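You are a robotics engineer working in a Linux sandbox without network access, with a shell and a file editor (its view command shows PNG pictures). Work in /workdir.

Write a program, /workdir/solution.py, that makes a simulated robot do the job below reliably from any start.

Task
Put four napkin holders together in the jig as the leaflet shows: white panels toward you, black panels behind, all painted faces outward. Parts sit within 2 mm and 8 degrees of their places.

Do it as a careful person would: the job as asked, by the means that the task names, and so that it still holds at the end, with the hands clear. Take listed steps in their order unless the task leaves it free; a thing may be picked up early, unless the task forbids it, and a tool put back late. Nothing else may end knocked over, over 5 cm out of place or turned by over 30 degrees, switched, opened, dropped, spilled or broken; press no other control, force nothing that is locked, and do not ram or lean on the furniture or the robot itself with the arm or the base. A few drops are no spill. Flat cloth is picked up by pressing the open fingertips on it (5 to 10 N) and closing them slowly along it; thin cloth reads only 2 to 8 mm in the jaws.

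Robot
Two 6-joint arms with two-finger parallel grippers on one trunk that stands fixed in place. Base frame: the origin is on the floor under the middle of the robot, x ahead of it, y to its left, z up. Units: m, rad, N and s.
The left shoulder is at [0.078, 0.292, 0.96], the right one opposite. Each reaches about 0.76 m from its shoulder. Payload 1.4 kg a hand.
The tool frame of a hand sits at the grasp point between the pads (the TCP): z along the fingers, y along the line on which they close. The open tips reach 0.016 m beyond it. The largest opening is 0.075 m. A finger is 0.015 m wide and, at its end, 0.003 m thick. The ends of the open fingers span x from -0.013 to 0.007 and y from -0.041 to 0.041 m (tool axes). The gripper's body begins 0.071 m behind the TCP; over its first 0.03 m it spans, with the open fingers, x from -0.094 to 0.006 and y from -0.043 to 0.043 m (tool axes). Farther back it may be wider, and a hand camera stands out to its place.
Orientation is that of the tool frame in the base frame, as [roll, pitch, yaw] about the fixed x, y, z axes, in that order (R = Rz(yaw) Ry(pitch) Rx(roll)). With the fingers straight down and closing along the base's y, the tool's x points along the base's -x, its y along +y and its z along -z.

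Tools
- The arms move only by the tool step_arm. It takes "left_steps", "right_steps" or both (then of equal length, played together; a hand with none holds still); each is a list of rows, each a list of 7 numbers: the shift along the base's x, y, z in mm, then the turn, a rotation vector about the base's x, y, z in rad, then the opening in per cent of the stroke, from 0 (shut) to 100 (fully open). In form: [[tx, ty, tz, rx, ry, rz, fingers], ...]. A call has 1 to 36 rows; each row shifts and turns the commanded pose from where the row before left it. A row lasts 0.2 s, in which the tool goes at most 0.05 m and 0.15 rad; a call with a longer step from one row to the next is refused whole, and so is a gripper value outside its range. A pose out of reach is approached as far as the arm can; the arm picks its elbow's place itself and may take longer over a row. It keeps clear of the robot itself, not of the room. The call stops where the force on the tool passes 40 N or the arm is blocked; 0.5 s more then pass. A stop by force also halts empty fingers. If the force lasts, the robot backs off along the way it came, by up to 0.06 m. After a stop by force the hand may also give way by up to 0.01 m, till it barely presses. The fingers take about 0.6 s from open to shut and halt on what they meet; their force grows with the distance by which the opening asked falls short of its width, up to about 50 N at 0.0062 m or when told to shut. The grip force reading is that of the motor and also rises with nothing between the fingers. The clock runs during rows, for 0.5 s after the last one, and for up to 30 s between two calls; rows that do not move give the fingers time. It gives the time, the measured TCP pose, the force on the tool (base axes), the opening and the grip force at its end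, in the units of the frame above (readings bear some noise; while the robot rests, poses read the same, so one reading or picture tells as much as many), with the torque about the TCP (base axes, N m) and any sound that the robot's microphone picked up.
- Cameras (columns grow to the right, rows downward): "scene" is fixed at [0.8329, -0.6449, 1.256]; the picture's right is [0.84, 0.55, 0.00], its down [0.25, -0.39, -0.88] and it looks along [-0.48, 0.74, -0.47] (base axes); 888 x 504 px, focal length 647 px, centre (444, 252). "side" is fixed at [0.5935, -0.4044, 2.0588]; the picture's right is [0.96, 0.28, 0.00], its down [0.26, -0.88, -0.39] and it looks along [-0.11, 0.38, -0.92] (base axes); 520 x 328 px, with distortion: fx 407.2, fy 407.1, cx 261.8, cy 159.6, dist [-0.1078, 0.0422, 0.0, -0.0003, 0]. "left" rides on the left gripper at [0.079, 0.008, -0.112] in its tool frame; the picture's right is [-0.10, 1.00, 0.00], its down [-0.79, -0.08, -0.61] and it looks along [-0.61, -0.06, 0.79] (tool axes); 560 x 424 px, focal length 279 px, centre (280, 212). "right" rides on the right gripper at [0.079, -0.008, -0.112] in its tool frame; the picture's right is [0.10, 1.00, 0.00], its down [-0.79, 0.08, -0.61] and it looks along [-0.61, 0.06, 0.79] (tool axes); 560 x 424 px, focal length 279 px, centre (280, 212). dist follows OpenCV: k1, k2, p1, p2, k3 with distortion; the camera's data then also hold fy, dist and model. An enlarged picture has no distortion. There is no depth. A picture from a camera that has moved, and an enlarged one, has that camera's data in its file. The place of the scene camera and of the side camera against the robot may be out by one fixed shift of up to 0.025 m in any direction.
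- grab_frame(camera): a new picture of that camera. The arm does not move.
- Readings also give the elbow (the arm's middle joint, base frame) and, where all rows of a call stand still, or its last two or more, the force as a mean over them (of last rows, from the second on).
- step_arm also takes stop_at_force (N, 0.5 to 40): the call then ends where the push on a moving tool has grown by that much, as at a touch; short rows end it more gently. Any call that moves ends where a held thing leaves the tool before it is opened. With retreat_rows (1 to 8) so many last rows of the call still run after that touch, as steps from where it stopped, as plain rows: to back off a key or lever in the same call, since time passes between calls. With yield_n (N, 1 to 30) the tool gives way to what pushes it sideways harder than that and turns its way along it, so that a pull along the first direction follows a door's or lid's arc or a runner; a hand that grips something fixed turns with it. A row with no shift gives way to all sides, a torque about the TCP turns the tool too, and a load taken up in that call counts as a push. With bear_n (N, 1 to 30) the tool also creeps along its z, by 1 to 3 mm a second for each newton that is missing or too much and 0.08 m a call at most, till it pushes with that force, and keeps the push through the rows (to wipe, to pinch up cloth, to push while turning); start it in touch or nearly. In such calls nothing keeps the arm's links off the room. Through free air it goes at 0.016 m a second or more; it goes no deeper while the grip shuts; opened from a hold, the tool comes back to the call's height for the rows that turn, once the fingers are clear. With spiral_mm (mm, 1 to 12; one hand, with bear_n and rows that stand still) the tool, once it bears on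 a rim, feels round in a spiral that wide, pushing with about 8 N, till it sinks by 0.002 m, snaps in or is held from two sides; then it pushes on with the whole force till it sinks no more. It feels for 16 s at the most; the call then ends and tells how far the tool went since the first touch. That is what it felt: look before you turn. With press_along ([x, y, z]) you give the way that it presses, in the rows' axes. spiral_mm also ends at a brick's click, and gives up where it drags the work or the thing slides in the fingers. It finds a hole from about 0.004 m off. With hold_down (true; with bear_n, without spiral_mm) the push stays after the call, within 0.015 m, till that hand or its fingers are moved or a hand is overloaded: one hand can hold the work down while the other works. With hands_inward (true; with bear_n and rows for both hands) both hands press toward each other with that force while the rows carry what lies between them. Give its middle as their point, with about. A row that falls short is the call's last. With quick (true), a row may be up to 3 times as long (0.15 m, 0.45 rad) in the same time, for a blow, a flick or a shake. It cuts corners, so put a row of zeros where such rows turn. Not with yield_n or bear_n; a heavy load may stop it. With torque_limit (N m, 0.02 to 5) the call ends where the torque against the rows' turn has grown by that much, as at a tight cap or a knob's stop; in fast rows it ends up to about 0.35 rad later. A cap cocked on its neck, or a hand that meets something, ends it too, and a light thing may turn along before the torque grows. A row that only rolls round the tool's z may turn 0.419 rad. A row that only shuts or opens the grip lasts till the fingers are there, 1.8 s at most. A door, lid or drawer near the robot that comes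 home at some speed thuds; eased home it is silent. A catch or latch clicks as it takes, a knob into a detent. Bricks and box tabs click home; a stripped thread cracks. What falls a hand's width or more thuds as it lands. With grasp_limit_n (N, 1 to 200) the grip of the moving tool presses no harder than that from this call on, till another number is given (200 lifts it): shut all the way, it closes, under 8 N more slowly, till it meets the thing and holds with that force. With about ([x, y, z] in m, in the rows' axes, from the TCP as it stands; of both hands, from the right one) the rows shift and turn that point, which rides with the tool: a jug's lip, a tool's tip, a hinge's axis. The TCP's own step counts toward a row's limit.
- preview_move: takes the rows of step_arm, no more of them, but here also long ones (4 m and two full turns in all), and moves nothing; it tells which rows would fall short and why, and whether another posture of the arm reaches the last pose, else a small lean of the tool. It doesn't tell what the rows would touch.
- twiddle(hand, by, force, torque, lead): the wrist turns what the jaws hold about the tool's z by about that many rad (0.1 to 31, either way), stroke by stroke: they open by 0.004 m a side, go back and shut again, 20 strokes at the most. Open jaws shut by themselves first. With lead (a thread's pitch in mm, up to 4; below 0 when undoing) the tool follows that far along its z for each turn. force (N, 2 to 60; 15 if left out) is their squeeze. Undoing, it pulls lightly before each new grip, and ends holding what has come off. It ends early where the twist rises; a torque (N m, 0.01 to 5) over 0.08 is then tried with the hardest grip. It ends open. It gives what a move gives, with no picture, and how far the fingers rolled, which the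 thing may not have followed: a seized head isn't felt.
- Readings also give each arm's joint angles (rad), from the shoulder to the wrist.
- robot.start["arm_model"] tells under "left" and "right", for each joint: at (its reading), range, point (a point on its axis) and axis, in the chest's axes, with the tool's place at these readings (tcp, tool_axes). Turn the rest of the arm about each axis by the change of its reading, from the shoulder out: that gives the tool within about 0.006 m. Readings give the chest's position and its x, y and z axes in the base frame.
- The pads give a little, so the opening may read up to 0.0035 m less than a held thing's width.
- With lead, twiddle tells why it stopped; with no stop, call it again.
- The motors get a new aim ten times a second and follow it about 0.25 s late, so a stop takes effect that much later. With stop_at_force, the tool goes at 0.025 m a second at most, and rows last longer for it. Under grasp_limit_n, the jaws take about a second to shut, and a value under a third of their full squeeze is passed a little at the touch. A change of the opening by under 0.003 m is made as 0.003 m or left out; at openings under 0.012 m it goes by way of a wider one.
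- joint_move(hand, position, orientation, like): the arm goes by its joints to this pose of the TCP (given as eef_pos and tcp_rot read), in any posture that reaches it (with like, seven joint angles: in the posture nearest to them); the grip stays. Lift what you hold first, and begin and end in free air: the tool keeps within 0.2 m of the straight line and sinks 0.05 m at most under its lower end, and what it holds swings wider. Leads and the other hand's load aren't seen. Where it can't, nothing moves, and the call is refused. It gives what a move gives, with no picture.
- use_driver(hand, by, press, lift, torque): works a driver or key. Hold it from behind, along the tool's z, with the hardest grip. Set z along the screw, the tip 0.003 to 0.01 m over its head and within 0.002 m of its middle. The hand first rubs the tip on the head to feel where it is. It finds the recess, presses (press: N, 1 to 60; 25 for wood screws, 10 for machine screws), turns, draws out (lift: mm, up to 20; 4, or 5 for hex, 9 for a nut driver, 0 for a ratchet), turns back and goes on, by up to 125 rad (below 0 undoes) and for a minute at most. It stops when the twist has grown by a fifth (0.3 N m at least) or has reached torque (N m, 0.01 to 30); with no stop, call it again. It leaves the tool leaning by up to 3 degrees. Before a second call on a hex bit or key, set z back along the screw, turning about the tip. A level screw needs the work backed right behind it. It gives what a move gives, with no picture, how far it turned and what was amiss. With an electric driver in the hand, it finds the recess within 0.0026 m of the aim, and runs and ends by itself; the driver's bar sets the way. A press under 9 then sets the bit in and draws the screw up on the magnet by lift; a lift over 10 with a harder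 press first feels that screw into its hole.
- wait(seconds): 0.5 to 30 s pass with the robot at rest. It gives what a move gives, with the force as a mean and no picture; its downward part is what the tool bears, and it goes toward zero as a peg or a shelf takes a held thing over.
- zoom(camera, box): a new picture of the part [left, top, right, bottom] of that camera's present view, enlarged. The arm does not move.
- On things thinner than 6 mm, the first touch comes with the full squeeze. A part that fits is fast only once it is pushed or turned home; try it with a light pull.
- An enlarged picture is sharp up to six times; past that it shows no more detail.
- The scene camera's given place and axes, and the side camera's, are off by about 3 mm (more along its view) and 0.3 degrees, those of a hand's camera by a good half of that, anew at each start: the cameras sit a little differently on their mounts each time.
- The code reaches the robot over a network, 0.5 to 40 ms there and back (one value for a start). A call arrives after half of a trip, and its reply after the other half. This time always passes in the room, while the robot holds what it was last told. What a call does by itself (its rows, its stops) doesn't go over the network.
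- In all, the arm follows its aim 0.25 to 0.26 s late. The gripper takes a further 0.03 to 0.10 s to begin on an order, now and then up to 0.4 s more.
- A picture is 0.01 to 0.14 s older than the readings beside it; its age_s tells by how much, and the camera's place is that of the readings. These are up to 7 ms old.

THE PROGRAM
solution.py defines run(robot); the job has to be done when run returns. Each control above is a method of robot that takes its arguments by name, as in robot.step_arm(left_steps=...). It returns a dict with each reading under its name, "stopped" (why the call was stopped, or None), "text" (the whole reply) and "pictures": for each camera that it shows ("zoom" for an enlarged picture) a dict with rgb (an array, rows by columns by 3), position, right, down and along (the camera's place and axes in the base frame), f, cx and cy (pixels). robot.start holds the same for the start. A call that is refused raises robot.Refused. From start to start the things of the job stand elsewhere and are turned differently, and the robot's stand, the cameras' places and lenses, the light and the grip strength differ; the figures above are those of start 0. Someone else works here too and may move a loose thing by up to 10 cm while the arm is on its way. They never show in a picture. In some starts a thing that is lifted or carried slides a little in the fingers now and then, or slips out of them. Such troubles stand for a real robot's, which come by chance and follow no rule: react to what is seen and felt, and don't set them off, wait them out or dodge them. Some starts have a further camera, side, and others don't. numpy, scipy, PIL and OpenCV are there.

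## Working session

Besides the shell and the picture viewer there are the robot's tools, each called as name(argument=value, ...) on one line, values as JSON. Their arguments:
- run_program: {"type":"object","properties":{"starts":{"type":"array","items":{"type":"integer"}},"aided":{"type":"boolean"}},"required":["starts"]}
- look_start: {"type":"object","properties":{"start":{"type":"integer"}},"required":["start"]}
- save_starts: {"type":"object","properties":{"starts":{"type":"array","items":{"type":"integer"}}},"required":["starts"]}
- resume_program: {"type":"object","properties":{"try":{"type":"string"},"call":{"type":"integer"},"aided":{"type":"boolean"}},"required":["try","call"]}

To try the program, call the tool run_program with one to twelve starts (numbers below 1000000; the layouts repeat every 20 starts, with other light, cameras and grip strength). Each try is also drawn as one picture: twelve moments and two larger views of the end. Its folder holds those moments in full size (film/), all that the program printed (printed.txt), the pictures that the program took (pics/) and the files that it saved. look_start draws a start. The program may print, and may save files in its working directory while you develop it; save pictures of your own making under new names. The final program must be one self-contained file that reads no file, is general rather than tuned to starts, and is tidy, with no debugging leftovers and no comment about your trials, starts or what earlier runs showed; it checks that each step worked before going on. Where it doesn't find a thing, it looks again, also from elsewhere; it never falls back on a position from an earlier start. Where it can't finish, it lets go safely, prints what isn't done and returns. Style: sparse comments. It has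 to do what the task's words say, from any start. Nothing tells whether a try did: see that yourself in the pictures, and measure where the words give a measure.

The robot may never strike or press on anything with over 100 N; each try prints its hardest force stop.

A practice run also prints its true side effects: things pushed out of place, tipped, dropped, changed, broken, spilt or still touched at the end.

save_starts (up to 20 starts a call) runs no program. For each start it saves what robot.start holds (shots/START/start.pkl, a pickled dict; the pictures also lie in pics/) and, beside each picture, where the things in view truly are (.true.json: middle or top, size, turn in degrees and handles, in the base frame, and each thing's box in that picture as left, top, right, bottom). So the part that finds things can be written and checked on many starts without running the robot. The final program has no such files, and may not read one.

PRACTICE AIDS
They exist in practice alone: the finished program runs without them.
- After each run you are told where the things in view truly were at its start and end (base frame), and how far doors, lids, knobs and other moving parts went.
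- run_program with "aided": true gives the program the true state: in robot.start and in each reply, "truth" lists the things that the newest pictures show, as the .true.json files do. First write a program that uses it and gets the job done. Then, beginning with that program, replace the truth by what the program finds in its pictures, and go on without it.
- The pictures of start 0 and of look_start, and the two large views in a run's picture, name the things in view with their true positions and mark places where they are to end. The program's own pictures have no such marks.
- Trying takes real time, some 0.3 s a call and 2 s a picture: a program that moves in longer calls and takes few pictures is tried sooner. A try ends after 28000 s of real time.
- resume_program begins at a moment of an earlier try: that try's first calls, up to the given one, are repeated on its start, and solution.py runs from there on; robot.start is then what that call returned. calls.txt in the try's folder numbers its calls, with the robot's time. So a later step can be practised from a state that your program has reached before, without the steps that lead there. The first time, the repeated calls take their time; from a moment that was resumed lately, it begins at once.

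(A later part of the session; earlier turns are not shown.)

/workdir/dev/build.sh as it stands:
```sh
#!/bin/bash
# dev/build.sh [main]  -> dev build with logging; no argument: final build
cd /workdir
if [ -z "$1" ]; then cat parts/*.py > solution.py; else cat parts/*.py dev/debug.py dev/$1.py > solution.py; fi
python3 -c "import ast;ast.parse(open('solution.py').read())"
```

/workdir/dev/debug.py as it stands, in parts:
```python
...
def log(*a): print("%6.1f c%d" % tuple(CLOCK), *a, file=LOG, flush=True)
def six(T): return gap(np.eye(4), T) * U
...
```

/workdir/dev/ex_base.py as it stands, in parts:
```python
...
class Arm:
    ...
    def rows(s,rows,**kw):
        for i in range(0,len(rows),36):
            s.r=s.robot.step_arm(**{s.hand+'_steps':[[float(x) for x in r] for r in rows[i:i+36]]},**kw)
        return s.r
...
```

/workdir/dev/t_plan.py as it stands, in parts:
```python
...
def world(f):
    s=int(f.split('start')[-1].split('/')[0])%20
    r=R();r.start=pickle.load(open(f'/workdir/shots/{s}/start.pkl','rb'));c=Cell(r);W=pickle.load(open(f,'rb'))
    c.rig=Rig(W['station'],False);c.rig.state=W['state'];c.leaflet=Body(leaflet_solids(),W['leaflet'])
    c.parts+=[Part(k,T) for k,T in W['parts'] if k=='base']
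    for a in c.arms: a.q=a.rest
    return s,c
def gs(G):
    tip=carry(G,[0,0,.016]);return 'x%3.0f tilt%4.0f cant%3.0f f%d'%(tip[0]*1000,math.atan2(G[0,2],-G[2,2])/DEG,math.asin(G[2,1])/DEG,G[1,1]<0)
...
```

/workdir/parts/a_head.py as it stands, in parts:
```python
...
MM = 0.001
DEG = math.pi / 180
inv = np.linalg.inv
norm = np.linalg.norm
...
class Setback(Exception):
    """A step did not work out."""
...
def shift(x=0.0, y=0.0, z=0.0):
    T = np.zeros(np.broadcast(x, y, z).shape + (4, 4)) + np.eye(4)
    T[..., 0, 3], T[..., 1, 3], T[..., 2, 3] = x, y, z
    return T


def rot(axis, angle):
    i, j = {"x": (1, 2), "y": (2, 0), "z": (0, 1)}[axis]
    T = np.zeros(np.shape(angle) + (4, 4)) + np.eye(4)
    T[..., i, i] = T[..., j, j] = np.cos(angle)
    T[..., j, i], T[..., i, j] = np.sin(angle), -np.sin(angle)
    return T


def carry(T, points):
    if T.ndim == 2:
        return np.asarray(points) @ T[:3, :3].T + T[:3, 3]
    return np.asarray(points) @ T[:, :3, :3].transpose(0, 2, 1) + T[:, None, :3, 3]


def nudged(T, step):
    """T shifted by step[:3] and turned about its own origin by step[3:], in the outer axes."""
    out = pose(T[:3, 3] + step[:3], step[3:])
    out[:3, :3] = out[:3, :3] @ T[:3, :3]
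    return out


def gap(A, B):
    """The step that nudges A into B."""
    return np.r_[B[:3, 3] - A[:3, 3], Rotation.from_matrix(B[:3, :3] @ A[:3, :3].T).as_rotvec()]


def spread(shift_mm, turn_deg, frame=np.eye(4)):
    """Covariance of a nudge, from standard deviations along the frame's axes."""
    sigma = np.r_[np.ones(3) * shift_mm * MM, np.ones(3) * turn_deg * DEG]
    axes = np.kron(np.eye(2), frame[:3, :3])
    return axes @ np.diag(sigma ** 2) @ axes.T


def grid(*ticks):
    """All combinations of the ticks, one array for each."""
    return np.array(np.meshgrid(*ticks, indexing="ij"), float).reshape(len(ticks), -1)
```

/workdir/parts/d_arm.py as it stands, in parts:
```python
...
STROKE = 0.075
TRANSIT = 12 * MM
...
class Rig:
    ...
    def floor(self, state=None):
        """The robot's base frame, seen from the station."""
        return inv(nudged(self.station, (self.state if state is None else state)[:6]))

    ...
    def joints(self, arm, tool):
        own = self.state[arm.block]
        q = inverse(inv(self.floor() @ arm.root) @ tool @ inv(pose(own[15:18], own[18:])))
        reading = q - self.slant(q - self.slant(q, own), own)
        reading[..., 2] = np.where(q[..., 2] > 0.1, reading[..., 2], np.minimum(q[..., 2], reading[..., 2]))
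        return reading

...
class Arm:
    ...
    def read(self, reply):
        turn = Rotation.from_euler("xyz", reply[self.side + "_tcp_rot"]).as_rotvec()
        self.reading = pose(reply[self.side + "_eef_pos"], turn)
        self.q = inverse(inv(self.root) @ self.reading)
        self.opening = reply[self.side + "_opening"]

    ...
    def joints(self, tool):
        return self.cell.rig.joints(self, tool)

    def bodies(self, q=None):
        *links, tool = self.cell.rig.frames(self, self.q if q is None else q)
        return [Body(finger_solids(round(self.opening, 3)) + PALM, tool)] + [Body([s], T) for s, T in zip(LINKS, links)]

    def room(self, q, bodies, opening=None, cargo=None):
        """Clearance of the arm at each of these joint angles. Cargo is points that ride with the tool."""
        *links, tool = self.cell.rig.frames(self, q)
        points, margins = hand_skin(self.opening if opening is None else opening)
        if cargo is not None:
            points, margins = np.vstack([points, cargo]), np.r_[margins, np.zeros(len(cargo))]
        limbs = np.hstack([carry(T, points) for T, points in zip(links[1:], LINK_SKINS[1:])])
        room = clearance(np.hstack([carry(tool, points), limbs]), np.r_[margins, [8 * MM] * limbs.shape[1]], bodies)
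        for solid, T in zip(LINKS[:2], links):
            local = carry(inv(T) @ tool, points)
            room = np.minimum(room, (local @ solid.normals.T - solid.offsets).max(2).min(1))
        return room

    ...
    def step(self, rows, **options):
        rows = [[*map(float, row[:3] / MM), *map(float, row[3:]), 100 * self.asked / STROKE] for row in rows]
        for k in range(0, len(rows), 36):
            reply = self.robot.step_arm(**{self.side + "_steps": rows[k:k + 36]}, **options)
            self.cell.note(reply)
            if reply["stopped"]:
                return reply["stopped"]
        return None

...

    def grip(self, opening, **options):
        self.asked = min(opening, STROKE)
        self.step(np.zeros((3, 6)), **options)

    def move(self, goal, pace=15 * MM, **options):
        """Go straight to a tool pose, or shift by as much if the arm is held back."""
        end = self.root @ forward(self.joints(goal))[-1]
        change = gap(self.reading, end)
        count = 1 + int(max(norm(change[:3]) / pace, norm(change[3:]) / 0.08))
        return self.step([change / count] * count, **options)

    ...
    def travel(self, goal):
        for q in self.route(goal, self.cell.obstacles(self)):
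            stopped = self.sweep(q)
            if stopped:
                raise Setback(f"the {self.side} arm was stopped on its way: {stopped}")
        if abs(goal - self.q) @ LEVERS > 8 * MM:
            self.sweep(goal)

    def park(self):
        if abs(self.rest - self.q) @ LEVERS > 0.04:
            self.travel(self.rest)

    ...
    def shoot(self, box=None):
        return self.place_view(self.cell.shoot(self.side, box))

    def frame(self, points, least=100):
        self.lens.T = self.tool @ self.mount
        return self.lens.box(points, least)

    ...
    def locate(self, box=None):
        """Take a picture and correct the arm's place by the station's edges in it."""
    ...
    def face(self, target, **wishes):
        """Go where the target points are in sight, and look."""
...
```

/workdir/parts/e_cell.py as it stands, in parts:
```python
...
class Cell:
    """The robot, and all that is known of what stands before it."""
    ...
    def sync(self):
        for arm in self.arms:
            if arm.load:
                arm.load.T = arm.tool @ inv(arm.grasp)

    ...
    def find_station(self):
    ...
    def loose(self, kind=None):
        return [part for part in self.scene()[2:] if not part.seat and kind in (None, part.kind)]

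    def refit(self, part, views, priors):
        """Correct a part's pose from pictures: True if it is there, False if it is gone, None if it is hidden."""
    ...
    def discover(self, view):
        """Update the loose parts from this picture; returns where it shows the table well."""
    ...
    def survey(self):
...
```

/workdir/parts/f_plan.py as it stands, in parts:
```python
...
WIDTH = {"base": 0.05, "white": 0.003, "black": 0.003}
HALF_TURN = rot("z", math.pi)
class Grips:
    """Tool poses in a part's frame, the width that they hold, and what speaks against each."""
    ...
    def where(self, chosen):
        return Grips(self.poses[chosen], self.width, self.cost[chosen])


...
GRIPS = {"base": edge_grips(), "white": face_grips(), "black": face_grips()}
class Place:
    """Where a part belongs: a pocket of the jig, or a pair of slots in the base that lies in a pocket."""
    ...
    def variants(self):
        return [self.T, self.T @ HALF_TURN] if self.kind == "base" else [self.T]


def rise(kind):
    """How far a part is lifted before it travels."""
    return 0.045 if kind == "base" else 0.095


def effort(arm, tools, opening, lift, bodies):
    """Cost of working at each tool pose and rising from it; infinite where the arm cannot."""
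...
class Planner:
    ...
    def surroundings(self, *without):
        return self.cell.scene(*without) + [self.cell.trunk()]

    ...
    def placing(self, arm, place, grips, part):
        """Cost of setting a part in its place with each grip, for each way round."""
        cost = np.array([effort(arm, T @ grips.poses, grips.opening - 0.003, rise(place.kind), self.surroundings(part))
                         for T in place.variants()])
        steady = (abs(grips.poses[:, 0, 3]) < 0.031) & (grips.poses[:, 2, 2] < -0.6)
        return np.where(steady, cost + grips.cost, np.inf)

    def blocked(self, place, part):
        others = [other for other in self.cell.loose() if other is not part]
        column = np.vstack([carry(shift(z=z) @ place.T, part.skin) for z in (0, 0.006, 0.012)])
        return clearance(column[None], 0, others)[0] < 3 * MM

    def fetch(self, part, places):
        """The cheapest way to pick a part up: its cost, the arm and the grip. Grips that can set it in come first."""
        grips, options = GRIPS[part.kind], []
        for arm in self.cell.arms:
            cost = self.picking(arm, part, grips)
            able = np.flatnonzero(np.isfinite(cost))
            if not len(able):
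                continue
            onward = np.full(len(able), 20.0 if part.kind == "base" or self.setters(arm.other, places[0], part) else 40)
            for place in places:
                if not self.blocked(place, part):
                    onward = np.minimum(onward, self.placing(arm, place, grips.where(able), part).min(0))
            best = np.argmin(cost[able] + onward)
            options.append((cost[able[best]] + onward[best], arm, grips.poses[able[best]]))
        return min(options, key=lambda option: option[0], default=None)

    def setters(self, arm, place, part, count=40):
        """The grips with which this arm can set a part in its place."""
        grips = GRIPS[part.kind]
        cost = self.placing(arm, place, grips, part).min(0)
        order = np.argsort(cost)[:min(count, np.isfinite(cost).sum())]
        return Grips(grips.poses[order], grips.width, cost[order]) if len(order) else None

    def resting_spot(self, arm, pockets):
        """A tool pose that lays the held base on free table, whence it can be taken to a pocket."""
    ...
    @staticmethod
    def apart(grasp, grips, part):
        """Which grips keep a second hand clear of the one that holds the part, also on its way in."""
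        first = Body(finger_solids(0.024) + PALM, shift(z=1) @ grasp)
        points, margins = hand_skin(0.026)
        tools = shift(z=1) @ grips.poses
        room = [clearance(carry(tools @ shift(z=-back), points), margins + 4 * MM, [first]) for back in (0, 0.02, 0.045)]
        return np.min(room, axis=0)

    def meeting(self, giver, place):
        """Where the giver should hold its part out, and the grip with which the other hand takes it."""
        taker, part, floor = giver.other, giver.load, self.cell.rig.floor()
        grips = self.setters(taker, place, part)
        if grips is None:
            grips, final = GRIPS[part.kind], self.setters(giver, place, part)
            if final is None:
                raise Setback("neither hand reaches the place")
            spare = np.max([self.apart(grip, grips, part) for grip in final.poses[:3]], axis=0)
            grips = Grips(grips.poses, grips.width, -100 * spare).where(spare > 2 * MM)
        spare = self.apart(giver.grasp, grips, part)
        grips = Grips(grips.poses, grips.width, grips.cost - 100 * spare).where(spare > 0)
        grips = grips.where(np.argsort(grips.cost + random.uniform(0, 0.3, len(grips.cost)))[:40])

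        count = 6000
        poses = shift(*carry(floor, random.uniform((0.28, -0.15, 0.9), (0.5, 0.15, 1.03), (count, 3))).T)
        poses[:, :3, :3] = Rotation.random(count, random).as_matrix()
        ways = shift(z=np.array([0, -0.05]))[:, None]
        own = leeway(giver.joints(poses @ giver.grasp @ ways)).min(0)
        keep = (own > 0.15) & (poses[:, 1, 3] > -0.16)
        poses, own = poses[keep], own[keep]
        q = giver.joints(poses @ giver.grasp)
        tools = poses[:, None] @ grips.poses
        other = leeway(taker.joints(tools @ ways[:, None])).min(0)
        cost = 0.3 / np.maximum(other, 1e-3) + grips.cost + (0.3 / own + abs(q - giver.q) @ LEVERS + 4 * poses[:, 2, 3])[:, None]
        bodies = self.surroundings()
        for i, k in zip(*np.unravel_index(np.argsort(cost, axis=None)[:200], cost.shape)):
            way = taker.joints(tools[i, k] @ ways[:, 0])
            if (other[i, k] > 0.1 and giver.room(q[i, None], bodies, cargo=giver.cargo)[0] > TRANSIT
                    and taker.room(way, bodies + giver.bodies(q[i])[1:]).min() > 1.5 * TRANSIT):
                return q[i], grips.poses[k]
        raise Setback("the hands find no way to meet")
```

```bash
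cd /workdir; cat > dev/t_meet.py <<'E'
from t_plan import *
s,c=world('/workdir/tmp/w_start19/world.pkl');P=Planner(c);c.parts=[p for p in c.parts if p.kind!='base'];L,Rr=c.arms
G=GRIPS['black'];p=c.loose('black')[-1]
for x in(-.064,.064):
  po=Place('base',shift(x,.046,.0177));pl=Place('black',shift(y=.02)@HALF_TURN,po)
  F=P.setters(L,pl,p);print([gs(g)+' %.1f'%k for g,k in zip(F.poses[:3],F.cost)],len(F.cost))
  for g in F.poses[:2]:
    a=P.apart(g,G,p);o=np.argsort(-a)[:200];print((a>0).sum(),(a>.005).sum(),[gs(G.poses[k])+' z%.0f %.0f %.0f'%(G.poses[k][2,3]*1e3,a[k]*1e3,1e3*P.apart(G.poses[k],Grips(g[None],0,0),p)[0]) for k in o[::25]])
E
python3 dev/t_meet.py
```

```text
['x -6 tilt -22 cant -0 f1 0.3', 'x -8 tilt -30 cant -0 f1 0.3', 'x -4 tilt -15 cant -0 f1 0.3'] 28
302 273 ['x-38 tilt 180 cant  0 f0 z11 20 20', 'x 24 tilt-120 cant -0 f1 z26 20 20', 'x 40 tilt 172 cant  0 f1 z11 20 20', 'x-22 tilt  90 cant  0 f1 z11 20 20', 'x-26 tilt-128 cant  0 f0 z11 18 18', 'x-22 tilt 165 cant  0 f1 z11 16 15', 'x 25 tilt-128 cant -0 f1 z42 14 12', 'x-19 tilt-157 cant -0 f1 z11 11 11']
306 266 ['x-38 tilt 180 cant  0 f0 z11 20 20', 'x-36 tilt-142 cant  0 f0 z11 20 20', 'x 27 tilt-135 cant -0 f1 z11 20 20', 'x 32 tilt 158 cant  0 f1 z11 20 20', 'x 30 tilt 165 cant  0 f0 z11 19 20', 'x 14 tilt 120 cant  0 f1 z11 16 17', 'x 27 tilt-135 cant -0 f1 z42 13 11', 'x 11 tilt-172 cant -0 f1 z11 12 12']
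['x-10 tilt -38 cant -0 f1 0.4', 'x-11 tilt -45 cant -0 f1 0.5', 'x -8 tilt -30 cant -0 f1 0.5'] 20
305 263 ['x-38 tilt 180 cant  0 f0 z11 20 20', 'x-34 tilt-150 cant  0 f0 z11 20 20', 'x 30 tilt-150 cant  0 f0 z11 20 20', 'x 16 tilt-142 cant  0 f0 z11 20 20', 'x-27 tilt-120 cant  0 f0 z11 19 20', 'x-15 tilt 135 cant  0 f0 z11 16 15', 'x 19 tilt 158 cant  0 f0 z11 14 15', 'x-27 tilt 135 cant  0 f1 z26 12 12']
301 255 ['x-38 tilt 180 cant  0 f0 z11 20 20', 'x 13 tilt-128 cant  0 f0 z11 20 20', 'x 36 tilt-172 cant  0 f0 z11 20 20', 'x-42 tilt-165 cant -0 f1 z11 20 20', 'x-23 tilt  68 cant  0 f1 z26 18 17', 'x-26 tilt 180 cant  0 f0 z11 16 15', 'x-13 tilt 128 cant  0 f0 z11 14 13', 'x-36 tilt-142 cant -0 f1 z11 12 14']
```

```bash
cd /workdir; cat > dev/t_self.py <<'E'
from t_plan import *
s,c=world('/workdir/tmp/w_start19/world.pkl');L,Rr=c.arms
for p in(1.72,1.4,1,0,-1.2):
    print(p,[ (L.room(np.array([[0,0,1.,p,b,r]]),[])*1000).round()[0].item() for b in(0,.8,1.4) for r in(0,1,1.9)])
import inspect
src=inspect.getsource(Planner.meeting).replace("            if (other[i, k] > 0.1","            print(other[i,k],giver.room(q[i, None], bodies, cargo=giver.cargo)*1e3,taker.room(way,bodies)*1e3,taker.room(way,giver.bodies(q[i])[1:])*1e3)\n            if (other[i, k] > 0.1").replace("[:200]","[:200:40]")
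import textwrap;exec(textwrap.dedent(src));P=Planner(c);c.parts=[p for p in c.parts if p.kind!='base'];p=c.loose('black')[-1]
pl=Place('black',shift(y=.02)@HALF_TURN,Place('base',shift(-.064,.046,.0177)))
Rr.load=p;Rr.grasp=shift(.03,0,.011)@rot('y',math.pi+165*DEG)
meeting(P,Rr,pl)
E
python3 dev/t_self.py 2>&1 | grep -v "^ "
```

```text
1.72 [20.0, 20.0, 20.0, 10.0, 4.0, 12.0, -1.0, -9.0, -0.0]
1.4 [20.0, 20.0, 20.0, 12.0, 7.0, 5.0, 4.0, -6.0, -5.0]
1 [20.0, 20.0, 20.0, 4.0, 3.0, 8.0, -1.0, -5.0, -3.0]
0 [20.0, 20.0, 20.0, 17.0, 7.0, 10.0, 7.0, -7.0, -3.0]
-1.2 [20.0, 20.0, 20.0, 8.0, -1.0, 6.0, -2.0, -13.0, -6.0]
0.18892630404835886 [3.97] [1.43 1.7 ] [1.43 1.7 ]
0.19999078798709435 [0.65] [14.02  7.77] [14.02  7.77]
0.049089782741167376 [8.91] [4.5  2.71] [4.5  2.71]
-1.2176668895561933 [20.] [-151.98 -193.66] [-151.98 -193.66]
-1.5159283923389741 [13.47] [ -74.73 -120.56] [ -74.73 -120.56]
Traceback (most recent call last):
solution.Setback: the hands find no way to meet
```

```bash
cd /workdir; python3 - <<'E'
s=open('parts/d_arm.py').read()
s=s.replace('''            local = carry(inv(T) @ tool, points)
            room = np.minimum(room, (local @ solid.normals.T - solid.offsets).max(2).min(1))''','''            local = carry(inv(T) @ tool, points[points[:, 2] > -0.146][::2])
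            room = np.minimum(room, 2 * TRANSIT + 4 * (local @ solid.normals.T - solid.offsets).max(2).min(1))''')
open('parts/d_arm.py','w').write(s)
s=open('parts/f_plan.py').read()
s=s.replace("count = 6000","count = 15000")
s=s.replace('''            onward = np.full(len(able), 20.0 if part.kind == "base" or self.setters(arm.other, places[0], part) else 40)
''','''            onward = np.full(len(able), 20.0)
            if part.kind != "base":
                final = self.setters(arm.other, places[0], part, 5)
                spare = [self.apart(grip, grips.where(able), part) for grip in final.poses] if final else [0 * able]
                onward += 20 * (np.max(spare, axis=0) < 4 * MM)
''')
s=s.replace(", grips.where(able), part) for grip",", grips.where(able)) for grip").replace("def apart(grasp, grips, part)","def apart(grasp, grips)").replace("self.apart(grip, grips, part)","self.apart(grip, grips)").replace("self.apart(giver.grasp, grips, part)","self.apart(giver.grasp, grips)")
open('parts/f_plan.py','w').write(s)
E
cat > parts/g_job.py <<'E'

# ---------------------------------------------------------------- the job

def amiss(A, B):
    """One length for how far two poses differ."""
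    step = gap(A, B)
    return norm(step[:3]) + 0.04 * norm(step[3:])


def squared(grasp):
    """A grasp as the closed jaws make it: on the part's middle plane and square to it."""
    axis = grasp[:3, 1] * np.sign(grasp[1, 1])
    return nudged(grasp, np.r_[0, -grasp[1, 3], 0, np.cross(axis, [0, 1, 0])])


class Job:
    def __init__(self, robot):
        self.cell = Cell(robot)
        self.plan = Planner(self.cell)
        self.pockets = [Place("base", shift(x, y, 0.0177)) for y in (0.046, -0.046) for x in (-0.064, 0.064)]
        sides = [("black", shift(y=0.02) @ HALF_TURN), ("white", shift(y=-0.02))]
        self.slots = [Place(kind, T, pocket) for row in (self.pockets[:2], self.pockets[2:])
                      for kind, T in sides for pocket in row]

    @staticmethod
    def steer(arm, goal, look, near, tries=4, **options):
        """Move and look in turns till the tool is near its goal."""
        for _ in range(tries):
            stopped = arm.move(goal(), **options)
            look()
            if amiss(arm.tool, goal()) < near:
                return True
            if stopped:
                break
        return False

    def sight(self, arm, part):
        wide = arm.locate()
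        close = arm.shoot(arm.frame(carry(part.T, part.corners), 190))
        priors = [spread((1, 0.3, 0.2), (1, 0.2, 0.3))] if part.racked else [spread(2, 3), spread(6, 7)]
        if self.cell.refit(part, [close], priors) is False:
            self.cell.parts.remove(part)
            self.cell.discover(wide)
            raise Setback(f"the {part.kind} part is no longer where it was")

    def clasp(self, arm, part, width):
        arm.grip(0)
        if not width - 0.0045 < arm.opening < width + 0.003 or arm.opening < 0.0008:
            raise Setback(f"the {arm.side} hand did not get the {part.kind} part")
        arm.load, arm.grasp, part.racked = part, squared(inv(part.T) @ arm.tool), False
        self.cell.sync()

    def pick(self, arm, part, grip):
        grips, lift, planned = GRIPS[part.kind], rise(part.kind), part.T
        arm.other.park()
        for opening in np.minimum(grips.opening + np.array([0.009, 0.004, 0]), STROKE):
            if np.isfinite(effort(arm, part.T @ grip[None], opening, lift, self.plan.surroundings(part))[0]):
                break
        arm.grip(opening)
        arm.travel(arm.joints(shift(z=lift) @ part.T @ grip))
        self.sight(arm, part)
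        if amiss(planned, part.T) > 5 * MM:
            return
        hover = 0.016 if part.kind == "base" else 0.04
        self.steer(arm, lambda: shift(z=hover) @ part.T @ grip, lambda: self.sight(arm, part), 1.8 * MM)
        self.steer(arm, lambda: part.T @ grip, arm.locate, 1.5 * MM, 3, pace=5 * MM, stop_at_force=20)
        self.clasp(arm, part, grips.width)
        start = arm.tool
        arm.move(shift(z=0.018) @ start, pace=4 * MM)
        arm.move(shift(z=lift) @ start)

    def gauge(self, arm, views, loose):
        """Correct the held part's pose in the hand from pictures."""
        part, priors = arm.load, [spread(0.5, 0.4), spread((3, 1, 3), (1.5, 3, 1), arm.load.T), spread(6, 6)]
        seen = self.cell.refit(part, views, priors[loose:])
        arm.grasp = inv(part.T) @ arm.tool
        return seen

    def release(self, arm, lift, spare=0.009):
        part, start = arm.load, arm.tool
        arm.grip(WIDTH[part.kind] + spare)
        arm.load = None
        arm.move(shift(z=lift) @ start, pace=8 * MM)

    def stage(self, arm):
        """Lay the held base on the table."""
        spot = self.plan.resting_spot(arm, [pocket for pocket in self.pockets if not pocket.part])
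        arm.other.park()
        arm.travel(arm.joints(shift(z=0.045) @ spot))
        arm.locate()
        self.steer(arm, lambda: spot, arm.locate, 1.5 * MM, 3, pace=6 * MM, stop_at_force=20)
        self.release(arm, 0.045)

    def hand_over(self, giver, place):
        taker, part = giver.other, giver.load
        q, grip = self.plan.meeting(giver, place)
        taker.park()
        giver.travel(q)
        giver.locate()
        taker.grip(0.026)
        standoff = grip @ shift(z=-0.05)
        towards = (part.T @ standoff @ taker.mount - part.T)[:3, 3]
        normal = part.T[:3, 1] * np.sign(part.T[:3, 1] @ (towards / norm(towards) + [0, 0, 1]))
        facing = towards / norm(towards) + 0.8 * normal + [0, 0, 0.4]
        taker.face(carry(part.T, [[0, 0, 0.02]]) + 0.004 * normal, span=(0.17, 0.24), facing=facing / norm(facing))

        def look(loose=1):
            return self.gauge(giver, [taker.shoot(taker.frame(carry(part.T, part.corners), 190))], loose)

        if not look(2):
            raise Setback("the panel is not to be made out in the hand")
        look()
        taker.travel(taker.joints(part.T @ standoff))
        look()
        self.steer(taker, lambda: part.T @ grip @ shift(z=-0.035), look, 2.5 * MM)
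        self.steer(taker, lambda: part.T @ grip, look, 1.5 * MM, 4, pace=6 * MM, stop_at_force=20)
        self.clasp(taker, part, WIDTH[part.kind])
        giver.load = None
        giver.grip(0.024)
        giver.move(giver.tool @ shift(z=-0.05), pace=8 * MM)

    def insert(self, arm, place):
        part, helper, lift = arm.load, arm.other, rise(arm.load.kind)
        cost = self.plan.placing(arm, place, Grips(arm.grasp[None], WIDTH[part.kind], 0), part)[:, 0]
        way = np.argmin(cost)
        helper.park()
        arm.travel(arm.joints(shift(z=lift) @ place.variants()[way] @ arm.grasp))
        arm.locate()
        spots = carry(place.T, grid((-0.06, 0.06), (-0.03, 0.03), (-0.005, 0.02)).T)
        if place.pocket:
            arm.move(shift(z=0.03) @ place.T @ arm.grasp)
            helper.face(carry(place.T, [[x, 0, 0.002] for x in (-0.04, 0, 0.04)]), span=(0.16, 0.24),
                        facing=np.array([0, -0.82, 0.57]), bodies=arm.bodies(arm.joints(place.T @ arm.grasp)))

        def look(loose=0):
            views = [arm.locate(arm.frame(spots, 260))]
            if place.pocket:
                views.append(helper.locate(helper.frame(np.vstack([spots, carry(part.T, part.corners)]))))
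                self.cell.refit(place.pocket.part, views, [spread((0.3, 0.3, 0.1), (0.1, 0.1, 0.3))])
            self.gauge(arm, views, loose)
            log("   LOOK err", gap(place.variants()[way], part.T) * U)

        def goal(height):
            return lambda: shift(z=height) @ place.variants()[way] @ arm.grasp

        look(1)
        depth = 0.0053 if place.pocket else 0.0038
        self.steer(arm, goal(depth + 0.008), look, 2 * MM)
        self.steer(arm, goal(depth + 0.002), look, 0.7 * MM, 6)
        arm.step([[0, 0, -0.0015, 0, 0, 0]] * 7)
        look()
        for _ in range(4):
            error = gap(part.T, place.variants()[way])
            if error[2] > -0.6 * MM:
                break
            arm.step([error * [1, 1, 0, 1, 1, 1] - [0, 0, 0.001, 0, 0, 0]])
            look()
        self.release(arm, 0.045)
        self.sight(arm, part)
        part.T = part.T @ (HALF_TURN if way else np.eye(4))
        log("   FINAL err", gap(place.T, part.T) * U)
        place.part, part.seat = part, place

    def fill(self, places):
        """Get one part into one of these places."""
        cell, plan, kind = self.cell, self.plan, places[0].kind
        for _ in range(12):
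            holder = next((arm for arm in cell.arms if arm.load), None)
            if holder is None:
                options = [(plan.fetch(part, places), part) for part in cell.loose(kind)]
                options = [(way[0] - 3 * part.T[1, 3] * (kind == "black") * 10, *way[1:], part) for way, part in options if way]
                if not options:
                    return False
                _, arm, grip, part = min(options, key=lambda option: option[0])
                log("PICK", arm.side, kind, six(part.T), _, six(grip))
                self.pick(arm, part, grip)
                continue
            part = holder.load
            if kind == "base":
                self.gauge(holder, [holder.shoot(holder.frame(carry(part.T, part.corners)))], 1)
            held = Grips(holder.grasp[None], WIDTH[kind], 0)
            costs = [np.inf if plan.blocked(place, part) else plan.placing(holder, place, held, part).min() for place in places]
            log("HOLD", holder.side, six(holder.grasp), costs)
            if np.isfinite(min(costs)):
                self.insert(holder, places[np.argmin(costs)])
                return True
            if kind == "base":
                self.stage(holder)
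            else:
                self.hand_over(holder, places[0])
        return False
E
cat >> dev/debug.py <<'E'
_step = Arm.step
def step(self, rows, **o):
    T = self.tool if self.cell.rig else np.eye(4); rows = np.array(rows); r = _step(self, rows, **o); R = self.cell.rig.floor()[:3, :3] if self.cell.rig else np.eye(3); p = self.cell.reply
    log(" ", self.side[0], len(rows), "cmd", (np.kron(np.eye(2), R) @ rows.sum(0) * U).round(1), "got", (gap(T, self.tool if self.cell.rig else T) * U).round(1), "F", (R @ p[self.side + "_ft_force"]).round(), "open %.1f" % (self.opening * 1e3), o or ""); return r
Arm.step = step
E
python3 - <<'E'
s=open('/workdir/parts/d_arm.py').read()
s=s.replace("        rows = [[*map(float, row[:3] / MM)","        rows = [[*map(float, row[:3] / MM)").replace('''100 * self.asked / STROKE] for row in rows]''','''100 * (self.asked / STROKE)] for row in np.array(rows)]''')
s=s.replace('''    def grip(self, opening''','''    def jog(self, steps, **options):
        """Shift and turn the commanded pose by steps in the station's axes."""
        return self.step(np.array(steps) @ np.kron(np.eye(2), self.cell.rig.floor()[:3, :3]), **options)

    def grip(self, opening''')
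open('/workdir/parts/d_arm.py','w').write(s)
s=open('/workdir/parts/g_job.py').read()
s=s.replace("arm.step(","arm.jog(")
open('/workdir/parts/g_job.py','w').write(s)
E
cat > dev/main_t.py <<'E'
def run(robot):
    DUMP["fits"]=True
    t=time.process_time();job=Job(robot);cell=job.cell
    try:
        cell.find_station();cell.survey()
        for k in range(4):
            if not job.fill([p for p in job.pockets if not p.part]): break
        for s in job.slots:
            if s.pocket.part: job.fill([s])
    except Setback as e: print("SETBACK",e)
    print("cpu %.0f"%(time.process_time()-t))
E
dev/build.sh main_t; python3 dev/t_plan.py '/workdir/tmp/w_start19/world.pkl' | tail -8
```

```text
   black ('41.5', 'left', 'x-24 tilt  60 cant  0 f0') right x 26 tilt 180 cant  0 f0 z11 lee 0.42 0.51 left x-10 tilt -38 cant -0 f1 z57 lee 0.41 0.26 0.6s
   black ('41.3', 'left', 'x-12 tilt  60 cant  0 f0') right x 42 tilt 165 cant  0 f0 z11 lee 0.50 0.76 the hands find no way to meet 0.6s
   white ('0.5', 'left', 'x  4 tilt  15 cant  0 f0') 0.0s
   white ('0.9', 'left', 'x  8 tilt  30 cant  0 f0') 0.0s
   black ('41.0', 'right', 'x 14 tilt  60 cant  0 f0') the hands find no way to meet 0.1s
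   black ('21.5', 'right', 'x-16 tilt  38 cant  0 f1') left x 16 tilt -38 cant -0 f1 z57 lee 0.60 0.96 0.2s
   white ('0.6', 'left', 'x  4 tilt  15 cant  0 f0') 0.3s
   white ('1.0', 'left', 'x  6 tilt  23 cant  0 f0') 0.3s
```

run_program(starts=[18])

```text
start 18: the program ran to its end; ended at 249 s after 223 calls; force stops 1, the hardest at 40 N; side effects: none; picture: runs/010_start18/film.png
truly, at the start (base frame, m): white panel middle [0.393, -0.07, 0.783], turned -90.0 degrees; white panel middle [0.441, -0.07, 0.783], turned -90.0 degrees; white panel middle [0.489, -0.07, 0.783], turned -90.0 degrees; white panel middle [0.537, -0.07, 0.783], turned -90.0 degrees; white base middle [0.419, 0.075, 0.758], turned -88.0 degrees; white base middle [0.623, -0.012, 0.743], turned -46.0 degrees; black panel middle [0.392, -0.53, 0.783], turned -90.0 degrees; black panel middle [0.44, -0.53, 0.783], turned -90.0 degrees; black panel middle [0.488, -0.53, 0.783], turned -90.0 degrees; black panel middle [0.536, -0.53, 0.783], turned -90.0 degrees; white base middle [0.394, -0.76, 0.751], turned -106.0 degrees; white base middle [0.499, -0.385, 0.759], turned 121.0 degrees
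truly, at the end (base frame, m): white panel middle [0.393, -0.07, 0.783], turned -90.0 degrees; white panel middle [0.441, -0.07, 0.783], turned -90.0 degrees; white panel middle [0.489, -0.07, 0.783], turned -90.0 degrees; white panel middle [0.537, -0.07, 0.783], turned -90.0 degrees; white base middle [0.51, -0.364, 0.757], turned 90.0 degrees; white base middle [0.623, -0.012, 0.743], turned -46.0 degrees; black panel middle [0.392, -0.53, 0.783], turned -90.0 degrees; black panel middle [0.44, -0.53, 0.783], turned -90.0 degrees; black panel middle [0.488, -0.53, 0.783], turned -90.0 degrees; black panel middle [0.536, -0.53, 0.783], turned -90.0 degrees; white base middle [0.479, -0.22, 0.759], turned 91.0 degrees; white base middle [0.419, -0.364, 0.755], turned 90.0 degrees; leaflet middle [0.742, -0.298, 0.873], turned -94.0 degrees
SETBACK the base part is no longer where it was
cpu 38
```

```bash
cd /workdir && ls && wc -l parts/*.py dev/*.py && ls runs/010_start18 | head -50
```

```text
dev
parts
pics
runs
shots
solution.py
start0
tmp
v
    78 parts/a_head.py
   162 parts/b_shapes.py
   248 parts/c_vision.py
   317 parts/d_arm.py
   250 parts/e_cell.py
   189 parts/f_plan.py
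   191 parts/g_job.py
    79 dev/ba.py
    39 dev/debug.py
    61 dev/ex_base.py
    33 dev/kcal.py
    23 dev/kin0.py
    18 dev/lay.py
     4 dev/main_survey.py
    11 dev/main_t.py
    20 dev/mkworld.py
    44 dev/model0.py
    13 dev/mont.py
     9 dev/ov.py
    15 dev/rect.py
    18 dev/t1.py
    16 dev/t2.py
     6 dev/t_bases.py
    30 dev/t_cap.py
     8 dev/t_meet.py
    34 dev/t_plan.py
    10 dev/t_self.py
    12 dev/t_station.py
    15 dev/t_tray.py
    44 dev/tips.py
  1997 total
calls.txt
film
film.png
log.txt
o001.jpg
o002.jpg
o003.jpg
o004.jpg
o005.jpg
o006.jpg
o007.jpg
o008.jpg
o009.jpg
o010.jpg
o011.jpg
o012.jpg
o013.jpg
o014.jpg
o015.jpg
o016.jpg
o017.jpg
o018.jpg
o019.jpg
o020.jpg
o021.jpg
o022.jpg
o023.jpg
o024.jpg
o025.jpg
o026.jpg
o027.jpg
o028.jpg
o029.jpg
o030.jpg
o031.jpg
o032.jpg
o033.jpg
o034.jpg
o035.jpg
o036.jpg
o037.jpg
o038.jpg
o039.jpg
o040.jpg
o041.jpg
o042.jpg
o043.jpg
o044.jpg
o045.jpg
o046.jpg
```

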